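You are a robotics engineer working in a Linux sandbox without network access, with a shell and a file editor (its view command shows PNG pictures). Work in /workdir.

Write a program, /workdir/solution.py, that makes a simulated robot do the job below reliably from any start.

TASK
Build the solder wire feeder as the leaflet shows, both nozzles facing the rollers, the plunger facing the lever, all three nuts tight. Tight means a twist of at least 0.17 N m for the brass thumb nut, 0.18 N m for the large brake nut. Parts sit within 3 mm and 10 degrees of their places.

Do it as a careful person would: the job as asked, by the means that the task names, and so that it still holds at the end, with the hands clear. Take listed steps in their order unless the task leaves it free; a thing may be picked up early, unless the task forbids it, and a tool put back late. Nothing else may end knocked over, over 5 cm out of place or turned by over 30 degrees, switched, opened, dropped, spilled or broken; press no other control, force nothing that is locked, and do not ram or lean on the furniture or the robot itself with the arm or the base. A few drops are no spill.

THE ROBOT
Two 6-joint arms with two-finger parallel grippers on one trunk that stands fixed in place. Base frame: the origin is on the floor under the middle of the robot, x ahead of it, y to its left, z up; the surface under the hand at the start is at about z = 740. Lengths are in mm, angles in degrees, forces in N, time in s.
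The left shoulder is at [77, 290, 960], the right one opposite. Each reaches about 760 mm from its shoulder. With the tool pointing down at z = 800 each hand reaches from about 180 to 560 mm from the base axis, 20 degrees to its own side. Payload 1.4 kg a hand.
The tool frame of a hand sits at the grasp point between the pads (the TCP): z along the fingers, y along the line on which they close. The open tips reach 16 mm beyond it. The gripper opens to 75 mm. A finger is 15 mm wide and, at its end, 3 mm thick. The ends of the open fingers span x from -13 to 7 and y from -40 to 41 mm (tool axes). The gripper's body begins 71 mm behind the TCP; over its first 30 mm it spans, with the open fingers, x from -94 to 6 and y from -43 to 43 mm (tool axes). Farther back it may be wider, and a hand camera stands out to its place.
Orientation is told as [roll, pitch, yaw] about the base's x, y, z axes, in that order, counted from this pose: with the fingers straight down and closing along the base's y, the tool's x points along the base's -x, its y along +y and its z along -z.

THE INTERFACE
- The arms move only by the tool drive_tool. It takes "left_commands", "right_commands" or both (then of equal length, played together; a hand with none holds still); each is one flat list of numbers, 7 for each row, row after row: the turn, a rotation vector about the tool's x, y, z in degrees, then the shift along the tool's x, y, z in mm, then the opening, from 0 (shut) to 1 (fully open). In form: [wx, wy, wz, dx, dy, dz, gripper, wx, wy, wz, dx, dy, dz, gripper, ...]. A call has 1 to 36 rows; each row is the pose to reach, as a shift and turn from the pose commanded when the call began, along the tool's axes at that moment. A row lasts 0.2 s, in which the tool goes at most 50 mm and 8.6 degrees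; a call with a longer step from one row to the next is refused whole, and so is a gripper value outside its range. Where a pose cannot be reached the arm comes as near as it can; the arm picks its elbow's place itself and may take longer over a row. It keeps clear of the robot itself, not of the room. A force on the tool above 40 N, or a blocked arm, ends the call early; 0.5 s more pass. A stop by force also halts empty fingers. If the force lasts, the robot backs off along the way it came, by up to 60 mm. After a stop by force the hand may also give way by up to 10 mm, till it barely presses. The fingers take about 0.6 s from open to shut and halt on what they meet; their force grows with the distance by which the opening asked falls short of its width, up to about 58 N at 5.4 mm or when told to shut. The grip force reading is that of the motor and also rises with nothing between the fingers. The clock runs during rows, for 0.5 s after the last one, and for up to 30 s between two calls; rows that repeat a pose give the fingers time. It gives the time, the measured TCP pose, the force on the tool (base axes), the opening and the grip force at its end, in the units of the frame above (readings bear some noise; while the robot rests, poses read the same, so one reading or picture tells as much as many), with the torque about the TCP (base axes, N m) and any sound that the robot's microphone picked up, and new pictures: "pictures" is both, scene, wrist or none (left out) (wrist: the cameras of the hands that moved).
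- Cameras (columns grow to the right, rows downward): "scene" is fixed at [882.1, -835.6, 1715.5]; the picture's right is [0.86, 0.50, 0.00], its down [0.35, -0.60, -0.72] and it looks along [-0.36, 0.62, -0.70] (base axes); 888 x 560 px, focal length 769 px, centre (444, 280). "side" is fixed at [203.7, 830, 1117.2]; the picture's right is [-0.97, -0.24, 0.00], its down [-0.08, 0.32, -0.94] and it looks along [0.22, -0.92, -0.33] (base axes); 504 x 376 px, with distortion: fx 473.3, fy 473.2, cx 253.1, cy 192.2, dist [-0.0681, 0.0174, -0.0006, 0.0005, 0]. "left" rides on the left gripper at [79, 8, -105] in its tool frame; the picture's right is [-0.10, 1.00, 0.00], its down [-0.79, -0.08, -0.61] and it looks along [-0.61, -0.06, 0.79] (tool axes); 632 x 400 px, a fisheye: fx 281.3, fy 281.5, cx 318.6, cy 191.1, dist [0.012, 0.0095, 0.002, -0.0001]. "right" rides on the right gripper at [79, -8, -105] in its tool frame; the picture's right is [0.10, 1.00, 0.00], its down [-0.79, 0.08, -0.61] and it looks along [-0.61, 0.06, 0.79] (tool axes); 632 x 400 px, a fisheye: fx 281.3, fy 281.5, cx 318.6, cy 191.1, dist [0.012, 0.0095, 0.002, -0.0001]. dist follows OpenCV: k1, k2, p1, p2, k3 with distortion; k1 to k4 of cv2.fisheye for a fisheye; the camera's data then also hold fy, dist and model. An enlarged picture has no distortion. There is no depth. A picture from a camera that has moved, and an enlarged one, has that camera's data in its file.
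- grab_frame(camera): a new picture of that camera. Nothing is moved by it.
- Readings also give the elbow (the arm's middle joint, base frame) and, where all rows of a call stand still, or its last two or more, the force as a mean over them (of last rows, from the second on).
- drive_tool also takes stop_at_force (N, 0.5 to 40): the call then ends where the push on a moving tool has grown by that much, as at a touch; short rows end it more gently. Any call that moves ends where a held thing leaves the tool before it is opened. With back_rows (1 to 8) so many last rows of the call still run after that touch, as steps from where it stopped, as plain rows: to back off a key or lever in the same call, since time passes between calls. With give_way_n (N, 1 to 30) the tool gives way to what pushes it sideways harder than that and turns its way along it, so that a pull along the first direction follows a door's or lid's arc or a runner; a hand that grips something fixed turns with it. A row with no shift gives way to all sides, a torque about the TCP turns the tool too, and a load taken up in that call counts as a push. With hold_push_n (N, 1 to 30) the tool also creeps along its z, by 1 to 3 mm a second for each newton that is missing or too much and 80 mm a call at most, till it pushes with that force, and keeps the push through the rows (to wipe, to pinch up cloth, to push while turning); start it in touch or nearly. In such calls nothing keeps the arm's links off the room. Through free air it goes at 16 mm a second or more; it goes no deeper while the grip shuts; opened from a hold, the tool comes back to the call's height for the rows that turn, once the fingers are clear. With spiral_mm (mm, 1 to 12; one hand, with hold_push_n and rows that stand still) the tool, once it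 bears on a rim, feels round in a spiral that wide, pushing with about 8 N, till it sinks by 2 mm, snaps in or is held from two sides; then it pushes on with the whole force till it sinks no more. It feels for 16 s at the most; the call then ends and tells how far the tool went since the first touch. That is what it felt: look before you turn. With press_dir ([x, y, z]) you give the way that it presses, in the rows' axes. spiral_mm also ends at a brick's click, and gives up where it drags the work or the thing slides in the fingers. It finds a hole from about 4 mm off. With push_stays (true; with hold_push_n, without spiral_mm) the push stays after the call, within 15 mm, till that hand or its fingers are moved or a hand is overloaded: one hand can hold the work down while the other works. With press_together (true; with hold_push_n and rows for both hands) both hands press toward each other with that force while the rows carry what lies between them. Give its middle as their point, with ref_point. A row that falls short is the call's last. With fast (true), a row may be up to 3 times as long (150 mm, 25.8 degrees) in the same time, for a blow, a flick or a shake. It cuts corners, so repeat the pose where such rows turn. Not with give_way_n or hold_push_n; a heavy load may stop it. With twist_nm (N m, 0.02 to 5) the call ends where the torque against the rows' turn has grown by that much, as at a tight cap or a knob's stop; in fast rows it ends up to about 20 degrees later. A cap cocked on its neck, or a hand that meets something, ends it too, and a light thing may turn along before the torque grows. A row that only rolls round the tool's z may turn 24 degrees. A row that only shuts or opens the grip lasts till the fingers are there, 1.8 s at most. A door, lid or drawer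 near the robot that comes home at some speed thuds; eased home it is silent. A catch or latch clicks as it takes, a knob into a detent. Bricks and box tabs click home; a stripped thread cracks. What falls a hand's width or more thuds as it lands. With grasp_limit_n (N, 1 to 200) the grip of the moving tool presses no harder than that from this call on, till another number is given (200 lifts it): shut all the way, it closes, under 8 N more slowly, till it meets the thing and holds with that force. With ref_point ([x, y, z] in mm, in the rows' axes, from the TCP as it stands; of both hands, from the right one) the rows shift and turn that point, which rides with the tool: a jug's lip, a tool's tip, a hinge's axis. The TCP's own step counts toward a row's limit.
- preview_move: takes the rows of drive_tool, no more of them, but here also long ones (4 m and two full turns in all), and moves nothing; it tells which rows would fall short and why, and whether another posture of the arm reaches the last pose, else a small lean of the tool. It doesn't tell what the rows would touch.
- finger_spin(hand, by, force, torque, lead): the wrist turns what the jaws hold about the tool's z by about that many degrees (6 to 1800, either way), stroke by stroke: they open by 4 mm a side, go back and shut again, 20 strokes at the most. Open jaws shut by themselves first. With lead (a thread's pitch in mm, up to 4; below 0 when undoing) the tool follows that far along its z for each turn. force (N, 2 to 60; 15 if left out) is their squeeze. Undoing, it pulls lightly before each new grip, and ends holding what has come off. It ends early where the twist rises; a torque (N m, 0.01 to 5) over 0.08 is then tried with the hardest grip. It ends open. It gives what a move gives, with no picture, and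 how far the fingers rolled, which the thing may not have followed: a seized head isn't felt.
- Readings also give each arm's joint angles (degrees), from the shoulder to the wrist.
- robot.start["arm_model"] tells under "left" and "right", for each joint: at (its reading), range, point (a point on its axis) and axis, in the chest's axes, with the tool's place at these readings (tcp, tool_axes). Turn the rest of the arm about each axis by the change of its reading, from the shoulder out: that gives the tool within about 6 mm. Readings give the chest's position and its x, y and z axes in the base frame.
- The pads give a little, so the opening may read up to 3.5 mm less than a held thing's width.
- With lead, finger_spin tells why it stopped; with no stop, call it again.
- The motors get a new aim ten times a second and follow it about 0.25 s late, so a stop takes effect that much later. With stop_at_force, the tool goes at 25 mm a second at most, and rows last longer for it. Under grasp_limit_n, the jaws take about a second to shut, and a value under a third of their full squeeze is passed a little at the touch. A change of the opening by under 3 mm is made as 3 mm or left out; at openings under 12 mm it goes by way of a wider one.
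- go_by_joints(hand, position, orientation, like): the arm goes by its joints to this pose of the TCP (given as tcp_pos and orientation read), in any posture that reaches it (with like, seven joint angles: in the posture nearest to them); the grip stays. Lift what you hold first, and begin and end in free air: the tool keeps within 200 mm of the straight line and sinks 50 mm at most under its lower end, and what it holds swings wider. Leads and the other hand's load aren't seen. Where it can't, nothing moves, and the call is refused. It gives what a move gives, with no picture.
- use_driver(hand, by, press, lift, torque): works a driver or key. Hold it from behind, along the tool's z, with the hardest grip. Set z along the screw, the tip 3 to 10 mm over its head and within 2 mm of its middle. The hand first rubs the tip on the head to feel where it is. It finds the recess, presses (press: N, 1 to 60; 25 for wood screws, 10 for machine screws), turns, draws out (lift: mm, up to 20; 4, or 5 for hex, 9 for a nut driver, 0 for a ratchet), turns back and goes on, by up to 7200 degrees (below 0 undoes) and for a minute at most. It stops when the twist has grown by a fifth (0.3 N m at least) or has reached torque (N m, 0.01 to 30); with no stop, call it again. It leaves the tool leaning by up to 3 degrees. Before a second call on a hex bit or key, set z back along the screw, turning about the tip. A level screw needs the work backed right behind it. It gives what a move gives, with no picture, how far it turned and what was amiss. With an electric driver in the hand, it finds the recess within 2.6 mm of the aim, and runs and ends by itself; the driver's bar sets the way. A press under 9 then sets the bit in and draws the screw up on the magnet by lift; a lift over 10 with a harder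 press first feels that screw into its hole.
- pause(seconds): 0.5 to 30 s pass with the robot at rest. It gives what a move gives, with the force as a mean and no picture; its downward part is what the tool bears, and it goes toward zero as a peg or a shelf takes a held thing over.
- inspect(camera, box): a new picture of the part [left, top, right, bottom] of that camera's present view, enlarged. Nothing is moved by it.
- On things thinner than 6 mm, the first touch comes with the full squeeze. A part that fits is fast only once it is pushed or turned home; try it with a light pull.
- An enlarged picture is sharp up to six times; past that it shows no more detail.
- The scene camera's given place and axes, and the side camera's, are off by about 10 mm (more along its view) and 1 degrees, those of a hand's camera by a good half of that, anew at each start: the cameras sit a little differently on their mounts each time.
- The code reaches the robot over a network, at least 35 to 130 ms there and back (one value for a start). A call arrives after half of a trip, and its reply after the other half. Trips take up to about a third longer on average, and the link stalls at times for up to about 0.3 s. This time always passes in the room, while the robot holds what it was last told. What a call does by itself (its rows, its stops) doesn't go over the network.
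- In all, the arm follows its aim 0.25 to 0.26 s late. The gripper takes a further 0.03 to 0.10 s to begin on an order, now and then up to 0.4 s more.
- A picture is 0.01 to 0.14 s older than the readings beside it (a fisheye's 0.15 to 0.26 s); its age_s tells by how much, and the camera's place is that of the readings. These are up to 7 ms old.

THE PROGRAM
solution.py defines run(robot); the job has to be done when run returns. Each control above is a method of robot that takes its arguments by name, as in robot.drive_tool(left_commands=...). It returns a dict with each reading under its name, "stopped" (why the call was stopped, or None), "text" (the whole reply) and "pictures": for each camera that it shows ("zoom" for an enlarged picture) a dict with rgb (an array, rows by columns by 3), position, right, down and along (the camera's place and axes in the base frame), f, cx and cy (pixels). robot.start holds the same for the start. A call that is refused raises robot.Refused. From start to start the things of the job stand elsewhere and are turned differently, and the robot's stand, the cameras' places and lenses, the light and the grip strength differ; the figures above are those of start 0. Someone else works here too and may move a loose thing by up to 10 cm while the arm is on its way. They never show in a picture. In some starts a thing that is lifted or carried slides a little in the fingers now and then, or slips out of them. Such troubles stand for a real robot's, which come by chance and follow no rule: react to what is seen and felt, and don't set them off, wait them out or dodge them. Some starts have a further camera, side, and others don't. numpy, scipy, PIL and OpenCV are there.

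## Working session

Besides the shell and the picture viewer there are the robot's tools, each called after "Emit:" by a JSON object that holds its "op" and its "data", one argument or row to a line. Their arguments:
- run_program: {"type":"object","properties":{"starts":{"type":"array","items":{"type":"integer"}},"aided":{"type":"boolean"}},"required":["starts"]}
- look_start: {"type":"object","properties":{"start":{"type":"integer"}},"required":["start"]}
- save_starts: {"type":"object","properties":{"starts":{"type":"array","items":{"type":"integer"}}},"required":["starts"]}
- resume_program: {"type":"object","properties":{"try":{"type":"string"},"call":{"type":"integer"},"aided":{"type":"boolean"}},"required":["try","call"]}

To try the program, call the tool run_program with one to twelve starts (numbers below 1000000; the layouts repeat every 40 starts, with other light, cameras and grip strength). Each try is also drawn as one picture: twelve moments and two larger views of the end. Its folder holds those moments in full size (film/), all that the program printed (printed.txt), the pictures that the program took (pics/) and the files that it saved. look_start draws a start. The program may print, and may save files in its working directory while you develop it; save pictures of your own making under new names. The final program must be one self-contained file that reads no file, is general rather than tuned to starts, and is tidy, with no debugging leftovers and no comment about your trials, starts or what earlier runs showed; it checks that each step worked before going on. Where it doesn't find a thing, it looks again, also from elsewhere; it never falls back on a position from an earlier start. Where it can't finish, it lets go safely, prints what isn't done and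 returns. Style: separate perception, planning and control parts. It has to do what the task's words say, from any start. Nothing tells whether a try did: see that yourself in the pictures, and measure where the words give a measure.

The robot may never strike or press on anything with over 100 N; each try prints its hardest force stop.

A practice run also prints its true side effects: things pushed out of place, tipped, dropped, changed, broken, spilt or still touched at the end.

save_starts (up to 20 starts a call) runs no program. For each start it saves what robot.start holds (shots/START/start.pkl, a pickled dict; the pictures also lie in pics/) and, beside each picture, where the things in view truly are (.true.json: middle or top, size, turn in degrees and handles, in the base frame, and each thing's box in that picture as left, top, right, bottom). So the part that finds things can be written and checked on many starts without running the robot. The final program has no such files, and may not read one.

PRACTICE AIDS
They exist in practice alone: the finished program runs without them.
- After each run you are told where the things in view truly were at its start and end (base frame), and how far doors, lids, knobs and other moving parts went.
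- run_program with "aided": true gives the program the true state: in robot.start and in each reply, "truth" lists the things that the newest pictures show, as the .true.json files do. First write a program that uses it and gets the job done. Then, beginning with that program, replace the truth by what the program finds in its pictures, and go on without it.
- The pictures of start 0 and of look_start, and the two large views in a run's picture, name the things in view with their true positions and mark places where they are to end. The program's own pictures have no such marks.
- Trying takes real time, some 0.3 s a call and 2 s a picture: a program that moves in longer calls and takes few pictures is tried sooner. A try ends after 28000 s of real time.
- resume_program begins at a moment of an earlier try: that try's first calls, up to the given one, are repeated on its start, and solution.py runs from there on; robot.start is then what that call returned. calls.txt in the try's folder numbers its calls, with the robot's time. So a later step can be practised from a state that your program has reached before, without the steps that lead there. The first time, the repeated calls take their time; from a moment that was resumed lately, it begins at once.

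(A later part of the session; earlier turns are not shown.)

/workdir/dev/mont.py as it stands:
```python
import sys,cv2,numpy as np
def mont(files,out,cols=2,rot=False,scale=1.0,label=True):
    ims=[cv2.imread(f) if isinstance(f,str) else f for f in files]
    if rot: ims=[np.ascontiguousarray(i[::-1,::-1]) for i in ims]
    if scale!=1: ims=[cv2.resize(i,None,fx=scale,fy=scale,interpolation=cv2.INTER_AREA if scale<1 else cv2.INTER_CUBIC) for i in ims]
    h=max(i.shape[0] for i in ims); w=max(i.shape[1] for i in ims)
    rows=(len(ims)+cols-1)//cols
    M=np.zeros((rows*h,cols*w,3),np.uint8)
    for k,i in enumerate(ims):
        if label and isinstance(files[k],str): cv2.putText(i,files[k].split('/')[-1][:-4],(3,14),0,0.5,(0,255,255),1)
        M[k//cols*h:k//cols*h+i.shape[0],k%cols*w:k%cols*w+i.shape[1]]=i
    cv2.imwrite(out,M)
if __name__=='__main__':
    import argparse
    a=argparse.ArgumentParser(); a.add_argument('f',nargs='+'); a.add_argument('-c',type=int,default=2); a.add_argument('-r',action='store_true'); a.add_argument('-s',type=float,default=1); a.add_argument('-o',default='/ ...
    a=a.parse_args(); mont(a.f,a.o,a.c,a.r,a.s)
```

```bash
cd /workdir && cat src/h_skills.py dev/hook.py
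```

```text
# =============================================================================
# Control: the job
# =============================================================================

FRESH_GRASP = (1.2, 0.5, 1.2, 1, 1.5, 2)
SAME_GRASP = (0.4, 0.3, 0.4, 0.1, 0.15, 0.1)
LIGHT_GRIP, FULL_GRIP = 25, 200
TIGHT = 0.45


def upright(pose):
    return shift(*pose[:3, 3]) @ rot_z(yaw_of(pose))


class Fitter:
    def __init__(self, robot):
        self.arms = [Arm(robot, "left"), Arm(robot, "right")]
        self.world = World(self.arms)
        self.parked = set()

    def use(self, arm):
        """Clear the way for one arm."""
        for other in set(self.arms) - self.parked - {arm}:
            other.travel(park_pose(other), rest=0)
        self.parked = set(self.arms) - {arm}

    # ----- finding things

    def view(self, arm, point, distance, turn=0.0):
        self.use(arm)
        arm.travel(view_pose(arm, np.array([*point[:2], COVER_RESTS]), distance, turn), jaws=arm.FULL_OPENING)

    def look_around(self, arm, wanted):
        picture = arm.look(np.array([(-0.55, -0.3, 1), (0.55, -0.3, 1)]))
        self.world.discover(arm, picture, [thing for thing in wanted if not thing.known])
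        self.world.map_ground(arm, picture)

    def search(self, thing, near):
        """Look for a thing from one place after another, beginning near a point."""
        points = [near[:2], *itertools.product((330, 480, 620), (-400, -200, 0, 200, 400))]
        for point in sorted(points, key=lambda p: norm(np.subtract(p, near[:2]))):
            for turn in (0, 45):
                if thing.known:
                    return
                arm = self.arms[0 if point[1] >= 0 else 1]
                self.view(arm, point, 360, turn * arm.side)
                self.look_around(arm, [thing])
        if not thing.known:
            raise Setback(f"the {thing.kind.name} is nowhere to be seen")

    def survey(self):
        world = self.world
        for arm, tray in zip(self.arms, world.trays):
            middle = world.pose(world.housing)[:2, 3] if world.housing.known else (400, 0)
            self.view(arm, middle, 380)
            calibrated = world.sight_fingers(arm)
            self.look_around(arm, [world.housing]) if not world.housing.known else world.sight(arm, world.housing)
            self.search(world.housing, middle)
            for turn in (-65, 65):
                self.view(arm, world.pose(world.housing)[:2, 3], 270, turn * arm.side)
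                calibrated = calibrated or world.sight_fingers(arm)
                world.sight(arm, world.housing)
            self.view(arm, (350, 130 * arm.side), 380)
            self.look_around(arm, [])
            self.view(arm, (490, 320 * arm.side), 400)
            self.look_around(arm, [tray])
            if tray.known:
                self.view(arm, world.pose(tray)[:2, 3], 340)
            self.look_around(arm, [tray] + [part for part in world.parts if part.kind is not COVER])
        for part in world.parts:
            self.search(part, (600, 0))

    # ----- carrying

    def find_again(self, arm, thing, expected):
        """A part's pose as the arm sees it now, if it still lies where the plan has it."""
        seen = self.world.sight(arm, thing)
        if seen is None:
            thing.known = False
            raise Setback(f"the {thing.kind.name} is not where it was")
        seen = alike(upright(seen), expected, thing.kind)
        if norm(to_twist(inv(expected) @ seen)) > 14:
            raise Setback(f"the {thing.kind.name} has been moved")
        return seen

    def reach_down(self, arm, goal):
        if arm.glide(shift(z=max((arm.tool - goal)[2, 3] - 8, 0)) @ goal, goal, pace=5, stop_at_force=14):
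            if (arm.tool - goal)[2, 3] > 3:
                raise Setback("the fingers met something on their way down")

    def pull(self, pull, thing):
        arm, expected = pull.arm, self.world.pose(thing)
        self.use(arm)
        arm.travel(shift(z=22) @ pull.start, jaws=0)
        offset = shift(*(self.find_again(arm, thing, expected) - expected)[:3, 3])
        self.reach_down(arm, offset @ pull.start)
        arm.glide(offset @ pull.end, pace=2, free=False, stop_at_force=15)
        self.world.put(thing, pull.outcome, 4, 1, 6)
        arm.glide(shift(z=30) @ arm.tool)
        self.find_again(arm, thing, pull.outcome)
        note("pulled", to_twist(inv(pull.outcome) @ self.world.pose(thing)))

    def pick(self, leg, thing):
        arm, kind = leg.arm, thing.kind
        self.use(arm)
        clear = kind.shape.points[:, 2].max() - apply(leg.grip.tool, FINGERTIP)[2] + 18
        arm.travel(shift(z=clear) @ leg.start @ leg.grip.tool, jaws=leg.grip.width + 13)
        seen = self.find_again(arm, thing, leg.start)
        self.reach_down(arm, seen @ leg.grip.tool)
        note("reached", to_twist(inv(arm.tool) @ seen @ leg.grip.tool))
        seen = self.find_again(arm, thing, seen)
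        note("seen", to_twist(inv(arm.tool) @ seen @ leg.grip.tool))
        arm.settle(seen @ leg.grip.tool, 1.6, 5)
        grasp = inv(arm.tool) @ seen
        arm.set_jaws(0, 3, grasp_limit_n=FULL_GRIP)
        note("closed", to_twist(grasp @ leg.grip.tool), arm.opening, arm.force)
        if abs(arm.opening + 1.3 - leg.grip.width) > 3:
            raise Setback(f"the fingers did not close on the {kind.name}")
        arm.held, arm.grasp = thing, shift(y=-(grasp @ leg.grip.tool)[1, 3]) @ grasp
        if arm.glide(shift(z=28) @ arm.tool) or not self.world.sight_held(arm, FRESH_GRASP):
            raise Setback(f"the {kind.name} did not come up in the fingers")
        note("grasp", to_twist(leg.grip.tool @ arm.grasp))

    def let_go(self, arm, room=8):
        arm.set_jaws(arm.opening + room, 2)
        arm.held = None
        arm.glide(shift(z=30) @ arm.tool, pace=6)

    def set_down(self, arm, pose):
        arm.travel(shift(z=14) @ pose @ inv(arm.grasp))
        self.world.sight_held(arm, SAME_GRASP)
        stopped = arm.glide(shift(z=-2.5) @ pose @ inv(arm.grasp), pace=3, free=False, stop_at_force=8)
        note("set down", stopped, to_twist(inv(pose) @ arm.tool @ arm.grasp), arm.force)
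        self.world.put(arm.held, pose, 2, 1, 2)
        self.let_go(arm, 12)

    # ----- fitting

    def sight_seat(self, leg, step):
        """The seat of the held part as the arm sees it now."""
        arm, world = leg.arm, self.world
        housing = world.sight(arm, world.housing)
        if housing is None:
            world.housing.known = False
            raise Setback("the housing is not where it was")
        if not world.sight_held(arm, SAME_GRASP):
            raise Setback(f"the {step.kind.name} is not in the fingers as it was")
        slide = to_twist(arm.grasp @ leg.grip.tool)
        if norm(slide[:3]) > 7 or norm(slide[3:]) > 15:
            raise Setback(f"the {step.kind.name} has slid in the fingers")
        seat = alike(housing @ step.seat, leg.end, step.kind)
        note("seat", to_twist(inv(seat) @ arm.tool @ arm.grasp), "slide", slide)
        return seat

    def thread_on(self, leg, step):
        """Set the held part onto the tips of its pins, trying anew where it lands on top of them."""
        arm, (depth, enough) = leg.arm, (4.5, 1.2) if step.pitch else (6, 3)
        arm.travel(shift(z=step.entry + 8) @ leg.end @ inv(arm.grasp))
        for attempt in range(20):
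            if attempt % 4 == 0:
                seat = self.sight_seat(leg, step)
            aside = apply(rot_z(137 * attempt), (np.clip(0.25 * (attempt - 3), 0, 1.6), 0, 0))
            tips = shift(*aside) @ shift(z=step.entry) @ seat @ inv(arm.grasp)
            arm.settle(shift(z=3) @ tips, 1.5, 2)
            arm.glide(shift(z=-depth) @ tips, pace=12, free=False)
            note("plunge", attempt, to_twist(inv(seat @ shift(z=step.entry)) @ arm.tool @ arm.grasp), arm.force)
            if (tips - arm.tool)[2, 3] > enough:
                return seat
            arm.glide(shift(z=3) @ tips)
        raise Setback(f"the {step.kind.name} does not go onto its place")

    def insert(self, leg, thing, step):
        arm = leg.arm
        seat = self.thread_on(leg, step)
        if step.pitch:
            span = free_turn(arm, Terrain(self.world, thing), seat, inv(arm.grasp), leg.grip.width + 8)[1][0]
            self.turn(arm, seat @ shift(z=step.entry - 4), inv(arm.grasp), 0, min(span, 120), 8, free=False)
        else:
            for _ in range(3):
                stopped = arm.glide(shift(z=-2) @ seat @ inv(arm.grasp), pace=3, free=False, stop_at_force=10)
                note("down", bool(stopped), to_twist(inv(seat) @ arm.tool @ arm.grasp), arm.force)
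                if (arm.tool @ arm.grasp - seat)[2, 3] < 1.5:
                    break
        self.let_go(arm)
        arm.set_jaws(60)
        self.check_seated(arm, thing, step, step.entry if step.pitch else 2.2)

    def check_seated(self, arm, thing, step, height):
        """See that a part is on its pins, no more than height above its seat."""
        thing.seat = step.seat
        seen = self.world.sight_seated(arm, thing, step.seat, step.entry + 1)
        if seen is None:
            thing.seat, thing.known = None, False
            raise Setback(f"the {step.kind.name} is not in its place")
        error = to_twist(inv(step.seat) @ alike(seen, step.seat, step.kind))
        note("seated", error, "eye", apply(inv(self.world.pose(thing)), arm.camera[:3, 3]))
        if norm(error[:2]) > 3 or error[2] > height or norm(error[3:]) > 7:
            self.world.put(thing, self.world.pose(self.world.housing) @ seen, 1, 1, 2)
            raise Setback(f"the {step.kind.name} does not sit right")

    # ----- nuts

    def turn(self, arm, pose, tool, start, end, pace, **options):
        """Take the hand round a nut's axis, clockwise from one angle to another."""
        angles = np.linspace(start, end, int(abs(end - start) / pace) + 2)[1:]
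        return arm.follow(arm.joints_for(pose @ rot_z(-angles) @ tool), fast=pace > 8, **options)

    def tighten(self, arm, pose, tool, span):
        """Turn on with a hard grip, little by little. Tells whether the twist got high enough."""
        arm.set_jaws(0, grasp_limit_n=FULL_GRIP)
        angle = 0
        while angle < min(span, 90):
            step = np.clip((TIGHT - arm.torque[2]) / 0.04, 3, 9)
            self.turn(arm, pose, tool, angle, angle + step, 5, free=False)
            angle += step
            note("tighten", angle, arm.torque, arm.force, arm.opening)
            if arm.torque[2] > TIGHT:
                return True
        return False

    def screw_down(self, thing, step):
        stroke = plan_stroke(self.world, thing, step)
        arm, tool, wide = stroke.arm, stroke.grip.tool, stroke.grip.width + 12
        note("stroke", arm.name, stroke.span, 180 - tilt_of(tool))
        self.use(arm)
        arm.travel(shift(z=step.entry + 25) @ stroke.start @ tool, jaws=wide)
        housing = self.world.sight(arm, self.world.housing)
        seat = alike(housing @ step.seat, stroke.start, step.kind)
        height, snug = step.entry - 2, False
        self.reach_down(arm, shift(z=height) @ seat @ tool)
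        while height > -3:
            pose = shift(z=max(height, 0)) @ seat
            arm.settle(pose @ tool, 2.2, 2)
            if snug or height < -1:
                if self.tighten(arm, pose, tool, stroke.span):
                    self.let_go(arm, 12)
                    return self.check_seated(arm, thing, step, 2.2)
                snug = False
            else:
                arm.set_jaws(0, grasp_limit_n=LIGHT_GRIP)
                snug = self.turn(arm, pose, tool, 0, stroke.span, 21, free=False, rest=0, twist_nm=0.15)
            turned = wrap(-yaw_of(inv(pose) @ arm.tool @ inv(tool)) - 120) + 120
            note("turned", turned, height, bool(snug), arm.torque, arm.opening, (arm.tool - pose @ tool)[:3, 3])
            height -= step.pitch * max(turned, 30) / 360
            arm.set_jaws(wide)
            self.turn(arm, shift(z=max(height, 0)) @ seat, tool, turned, 0, 21)
        raise Setback(f"the {step.kind.name} does not get tight")

    # ----- the leaflet

    def recover(self, leg):
        """Empty the hands and lift them after a setback."""
        for arm in set(self.arms) - self.parked:
            thing = arm.held
            if thing and arm.opening > 2:
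                self.set_down(arm, plan_put_back(self.world, leg, thing))
                continue
            if thing:
                self.world.put(thing, arm.tool @ arm.grasp, 1, 1, 1)
                thing.known = False
            self.let_go(arm)

    def fit(self, step):
        world, leg = self.world, None
        thing = next(part for part in world.parts if part.kind is step.kind and part.seat is None)
        for _ in range(10):
            try:
                for wanted in (world.housing, thing):
                    self.search(wanted, world.pose(wanted)[:2, 3])
                if thing.seat is None:
                    terrain = Terrain(world, thing)
                    leg = plan_leg(world, terrain, thing, step, world.pose(thing))
                    pull = plan_pull(world, terrain, thing, step) if thing.kind is COVER else None
                    note("leg", leg, pull and (pull.arm.name, pull.cost, yaw_of(inv(world.pose(thing)) @ pull.outcome), pull.arm.joints_for(pull.start)))
                    if pull and not (leg and leg.cost < pull.cost):
                        self.pull(pull, thing)
                        continue
                    if leg is None:
                        thing.known = False
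                        raise Setback(f"no hand can take the {thing.kind.name} where it lies")
                    self.pick(leg, thing)
                    if not leg.final:
                        self.set_down(leg.arm, leg.end)
                        continue
                    self.insert(leg, thing, step)
                if step.pitch:
                    self.screw_down(thing, step)
                return
            except Setback as setback:
                print(f"{setback}; trying again")
                self.recover(leg)
        raise Setback(f"the {thing.kind.name} could not be fitted")


def run(robot):
    fitter = Fitter(robot)
    fitter.survey()
    for step in LEAFLET:
        fitter.fit(step)
    fitter.use(None)


# ---------------------------------------------------------------- dev hook
import time as _time, pickle as _pickle, os as _os, traceback as _tb
np.set_printoptions(suppress=True, linewidth=220, precision=2)
_S = dict(calls=0, t=0.0, n=0, t0=_time.time(), log=None)


def note(*a):
    def f(x):
        if isinstance(x, Leg):
            t = x.end @ x.grip.tool
            return (f"{x.arm.name} w{x.grip.width} tilt{180 - tilt_of(t):.0f} tip{apply(x.grip.tool, FINGERTIP).round()} final={x.final} cost{x.cost:.2f} "
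                    f"to{x.end[:3, 3].round()} q{x.arm.joints_for(x.start @ x.grip.tool).round()}->{x.arm.joints_for(t).round()}")
        return f"{x:.2f}" if isinstance(x, float) else str(x)
    if _S['log'] is None:
        _S['log'] = open('log.txt', 'w')
    print(f"[{_S['calls']} {_S['t']:.0f}s {_time.time() - _S['t0']:.0f}r]", *map(f, a), file=_S['log'], flush=True)


class _Robot:
    def __init__(s, r):
        s.r, s.start, s.Refused = r, r.start, r.Refused

    def __getattr__(s, n):
        def call(**k):
            _S['calls'] += 1
            r = getattr(s.r, n)(**k)
            _S['t'] = r.get('t', _S['t'])
            if 't' in r:
                _S['last'] = r
            extra = [l for l in r.get('text', '').split('\n') if l and not l.startswith(('t:', 'left_', 'right_', 'chest', 'left joints', 'right joints'))]
            if extra and n not in ('inspect', 'grab_frame'):
                note('  TEXT', n, ' | '.join(extra)[:400])
            return r
        return call


_locate = locate


def locate(pictures, shape, guesses, doubt, blockers=(), tries=40, finalists=3):
    fit = _locate(pictures, shape, guesses, doubt, blockers, tries, finalists)
    name = next((k for k, v in globals().items() if isinstance(v, Kind) and v.shape is shape), 'other')
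    import sys
    who = sys._getframe(1).f_code.co_name
    if who == '_confirm' and fit.support < 0.5:
        return fit
    _S['n'] += 1
    pic = pictures[0]
    im = np.ascontiguousarray(pic.rgb[:, :, ::-1])
    o = Outline(pic, shape, fit.pose, blockers)
    if len(o):
        o.match(np.full(len(o), 1.2))
        for u, e, t in zip(o.pixels, o.misfit(fit.pose), o.trust):
            cv2.circle(im, tuple(np.round(u * 8).astype(int).tolist()), 7, (0, 255, 0) if abs(e) < 1 and t > .2 else (0, 0, 255), -1, cv2.LINE_AA, 3)
    _os.makedirs('fits', exist_ok=True)
    cv2.imwrite(f"fits/{_S['n']:03d}.jpg", im[::-1, ::-1])
    note(f"    fit#{_S['n']} {who} {name} s={fit.support:.2f} n={fit.count}")
    return fit


def _save(f, tag):
    w = f.world
    _pickle.dump(dict(state=w.state, cov=w.covariance, things=[{k: v for k, v in vars(t).items() if k != 'kind'} for t in w.things], rests=w.cover_rests, bare=w.bare,
                      arms=[{k: (w.things.index(v) if isinstance(v, Thing) else v) for k, v in vars(a).items() if k not in ('robot', 'errors')} for a in f.arms],
                      parked=[a in f.parked for a in f.arms]), open(f'ck{_S["calls"]}.pkl', 'wb'))
    note('=====', tag, 'checkpoint', _S['calls'])


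def _load(robot, path):
    d = _pickle.load(open(path, 'rb'))
    robot.start = dict(robot.start, pictures={a['name']: a['lens'] for a in d['arms']})
    for a in d['arms']:
        n = a['name']
        for k, v in ((n + '_orientation', [0, 0, 0]), (n + '_tcp_pos', [300, 0, 900]), (n + '_opening', 0), (n + '_contact_force', [0] * 3), (n + '_ft_torque', [0] * 3), (n + '_finger_force', 0)):
            robot.start.setdefault(k, v)
    f = Fitter(robot)
    w = f.world
    w.state[:] = d['state']
    w.covariance, w.cover_rests, w.bare = d['cov'], d['rests'], d['bare']
    for t, v in zip(w.things, d['things']):
        vars(t).update(v)
    for a, v in zip(f.arms, d['arms']):
        vars(a).update(v)
        a.held = None if v['held'] is None else w.things[v['held']]
    f.parked = {a for a, p in zip(f.arms, d['parked']) if p}
    _S['calls'] = int(path.split('ck')[-1][:-4])
    return f


_fit = Fitter.fit


def _fit_step(self, step):
    _save(self, f'step {LEAFLET.index(step)} {step.kind.name}')
    return _fit(self, step)


Fitter.fit = _fit_step
_run, _print = run, print


def print(*a, **k):
    if 'file' not in k:
        note('PRINT', *a)
    _print(*a, **k)


def run(robot):
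    try:
        (experiment if 'experiment' in globals() else _run)(_Robot(robot))
    except Exception:
        note(_tb.format_exc())
        raise
    note('END')
```

```bash
cd /workdir && cat dev/x3.py; ls runs | tail -20
```

```text
import json
def experiment(robot):
    f = Fitter(robot); w = f.world
    keep = (LEVER, SPRING, BRASS_NUT, DISC)
    w.parts = [next(p for p in w.parts if p.kind is k) for k in keep]
    search = f.search
    f.search = lambda t, near: search(t, near) if t is w.housing else None
    f.survey()
    out = open('data.jsonl', 'w')
    def rec(**k):
        print(json.dumps({a: (np.round(b, 2).tolist() if isinstance(b, (np.ndarray, float)) else b) for a, b in k.items()}), file=out, flush=True)
    if w.parts[0].known:
        f.fit(LEAFLET[1])
    for thing, step in zip(w.parts[1:], (LEAFLET[2], LEAFLET[9], LEAFLET[11])):
        if not thing.known: continue
        leg = None
        try:
            for _ in range(3):
                leg = plan_leg(w, Terrain(w, thing), thing, step, w.pose(thing))
                f.pick(leg, thing)
                if leg.final: break
                f.set_down(leg.arm, leg.end)
            arm = leg.arm
            depth = 4.5 if step.pitch else 6
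            for trial in range(9):
                arm.travel(shift(z=step.entry + 8) @ leg.end @ inv(arm.grasp)) if trial == 0 else None
                if trial % 3 == 0:
                    seat = f.sight_seat(leg, step)
                R = rot_z(-bearing(arm.side, seat[:3, 3]))[:3, :3]
                top = shift(z=step.entry) @ seat
                tips = top @ inv(arm.grasp)
                err = lambda: R @ (arm.tool @ arm.grasp - top)[:3, 3]
                def vis():
                    cov, st = w.covariance.copy(), w.state.copy()
                    h = w.sight(arm, w.housing)
                    e = R @ (arm.tool @ arm.grasp - shift(z=step.entry) @ h @ step.seat)[:3, 3]
                    w.covariance, w.state[:] = cov, st
                    return e
                arm.settle(shift(z=3) @ tips, 1.5, 2)
                d = dict(kind=thing.kind.name, trial=trial, tilt=180 - tilt_of(tips), hover=err(), hover_v=vis())
                arm.glide(shift(z=-depth) @ tips, pace=12 if trial % 2 == 0 else 2.5, free=False)
                d.update(touch=err(), touch_v=vis(), touch_f=R @ arm.force)
                inside = lambda: err()[2] < (-2.2 if step.pitch else -4.2)
                if not inside():
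                    e = d['touch_v'] * (1, 1, 0)
                    push = R.T @ (-e / norm(e) * 3.5)
                    arm._read(arm._drive([shift(*push * k / 3) @ arm.aim for k in (1, 2, 3, 3, 3)]))
                    d.update(slide=err(), slide_v=vis(), slide_f=R @ arm.force)
                    arm._read(arm._drive([shift(*-push) @ arm.aim] * 2))
                    d.update(back=err())
                if step.pitch:
                    angle = (0, 0, 0, 0, 40, 40, 40, 100, 100)[trial]
                    low = seat @ shift(z=step.entry - 4)
                    if angle:
                        f.turn(arm, low, inv(arm.grasp), 0, angle, 8, free=False)
                        d.update(turned=err(), turned_v=vis())
                    before = err()
                    push = R.T @ (0, 6, 0)
                    here = arm.tool
                    arm.glide(shift(*push) @ shift(z=3.5) @ here, free=False)
                    d.update(angle=angle, pull=err() - before, pull_f=R @ arm.force)
                    arm.glide(here, free=False)
                    if angle:
                        f.turn(arm, seat @ shift(z=step.entry), inv(arm.grasp), angle, -40, 8, free=False)
                    arm.glide(shift(z=3) @ top @ rot_z(40 if angle else 0) @ inv(arm.grasp), free=False)
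                    d.update(lifted=err(), lifted_f=R @ arm.force)
                    if err()[2] < 0.5:
                        rec(**d); break
                    if angle:
                        f.turn(arm, shift(z=3) @ top, inv(arm.grasp), -40, 0, 8)
                else:
                    arm.glide(shift(z=3) @ tips)
                rec(**d)
            f.set_down(arm, leg.start) if err()[2] > 0.5 else f.let_go(arm)
        except Setback as s:
            print(s)
            f.recover(leg)
016_start0
017_start0
017_start1
018_start0
019_start0
020_start0
021_start0
021_start2
021_start3
021_start4
021_start5
021_start7
022_start0
022_start10
022_start11
022_start2
022_start3
022_start5
022_start6
022_start9
```

```bash
cd /workdir && df -h . | tail -1; du -sh runs; du -sh runs/021_start0/*| sort -h | tail -4; ls runs/021_start0/pics | head -5; ls runs/021_start0/pics | wc -l; head -c 600 runs/021_start0/pics/$(ls runs/021_start0/pics | grep json | sed -n 10p); sed -n 1,6p runs/021_start0/calls.txt | cut -c1-200; cat dev/common.py | head -40
```

```text
/dev/vda        252G  5.3G   76G   7% /
3.6G	runs
1.6M	runs/021_start0/ck87.pkl
3.3M	runs/021_start0/film
18M	runs/021_start0/fits
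90M	runs/021_start0/pics
000_left.json
000_left.png
000_right.json
000_right.png
000_scene.json
406
{"position": [248.8, 200.6, 1110.6], "right": [0.5915, 0.8053, -0.0396], "down": [0.6558, -0.452, 0.6047], "along": [0.4691, -0.3836, -0.7955], "f": 469.0, "cx": 315.8, "cy": 430.6, "age_s": 0.183}1 3.6 s drive_tool
2 6.6 s drive_tool
3 6.7 s inspect
4 7.0 s inspect
5 9.2 s inspect
6 13.5 s drive_tool
import sys,glob,pickle,os,time
sys.path.insert(0,'/workdir/dev')
for _f in sorted(glob.glob('/workdir/src/*.py')): exec(compile(open(_f).read(),_f,'exec'))
from mont import mont
from plot import panel,grid
np.set_printoptions(suppress=True,linewidth=200,precision=2)
def campose(p): return make_pose(np.c_[p['right'],p['down'],p['along']],p['position'])
def draw(pic,items,scale=1,blockers=()):
    im=cv2.resize(np.ascontiguousarray(pic.rgb[:,:,::-1]),None,fx=scale,fy=scale,interpolation=cv2.INTER_CUBIC)
    for shape,pose in items:
        o=Outline(pic,shape,pose,blockers)
        if not len(o): continue
        o.match(1.2); m=o.misfit(pose)
        for u,e,t in zip(o.pixels,m,o.trust):
            cv2.circle(im,tuple(np.round(((u+.5)*scale-.5)*8).astype(int).tolist()),6,(0,255,0) if abs(e)<1 and t>.2 else (0,0,255),-1,cv2.LINE_AA,3)
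    return im
import lib0
def loadlog(d):
    L=pickle.load(open(f'/workdir/runs/{d}/log.pkl','rb'))
    return {t:(r['pictures']['zoom'],l,c) for t,c,r,l in L if 'zoom' in r.get('pictures',{})}
def bundle(views,shape,gauge=None,prior=0.5,show=True):
    """views: (pics,pose,blockers[,doubt]); solves per-piece shift and extents."""
    n=shape.piece.max()+1; A=[];b=[];w=[]
    lo=np.array([shape.samples[shape.piece==k,:3].min(0) if (shape.piece==k).any() else np.zeros(3) for k in range(n)]); hi=np.array([shape.samples[shape.piece==k,:3].max(0) if (shape.piece==k).any() else np.zeros(3) for k in range(n)])
    N=7*n+6*len(views); pcs=[]; S=np.full(N,1e-4); S[:7*n]=1/prior**2
    for i,v in enumerate(views):
        pics,pose,bl=v[:3]
        if len(v)>3: S[7*n+6*i:7*n+6*i+6]=1/np.square(v[3])
        for p in pics:
            o=Outline(p,shape,pose,bl,2.5)
            if len(o)<4: continue
            sp=max(1.2,0.3*p.f/np.median(apply(pose,o.points)[:,2])); o.match(sp); J=o.slopes(pose); k=shape.piece[o.index]
            rel=(o.points-(lo+hi)[k]/2)/np.maximum((hi-lo)[k]/2,1e-3); M=np.zeros((len(o),N)); M[:,7*n+6*i:7*n+6*i+6]=J
            rnd=(abs((hi-lo)[k,0]-(hi-lo)[k,1])<.1); top=(rel[:,2]>.999)&rnd
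            rad=(J[:,:2]*rel[:,:2]).sum(1)
            cols=np.c_[J[:,0],J[:,1],np.where(rnd,rad*~top,J[:,0]*rel[:,0]),np.where(rnd,top*rad/np.maximum(norm(rel[:,:2],axis=1),.1),J[:,1]*rel[:,1]),J[:,2]*(1-rel[:,2])/2,J[:,2]*(1+rel[:,2])/2,0*rad]
            for c in range(7): M[np.arange(len(o)),7*k+c]=cols[:,c]
            A.append(M); b.append(o.misfit(pose)); w.append(o.trust); pcs.append(k)
    A=np.vstack(A); b=np.concatenate(b); w=np.concatenate(w); pcs=np.concatenate(pcs); x=np.zeros(N)
    for k,c in (gauge or []): S[7*k+c]=1e6
```

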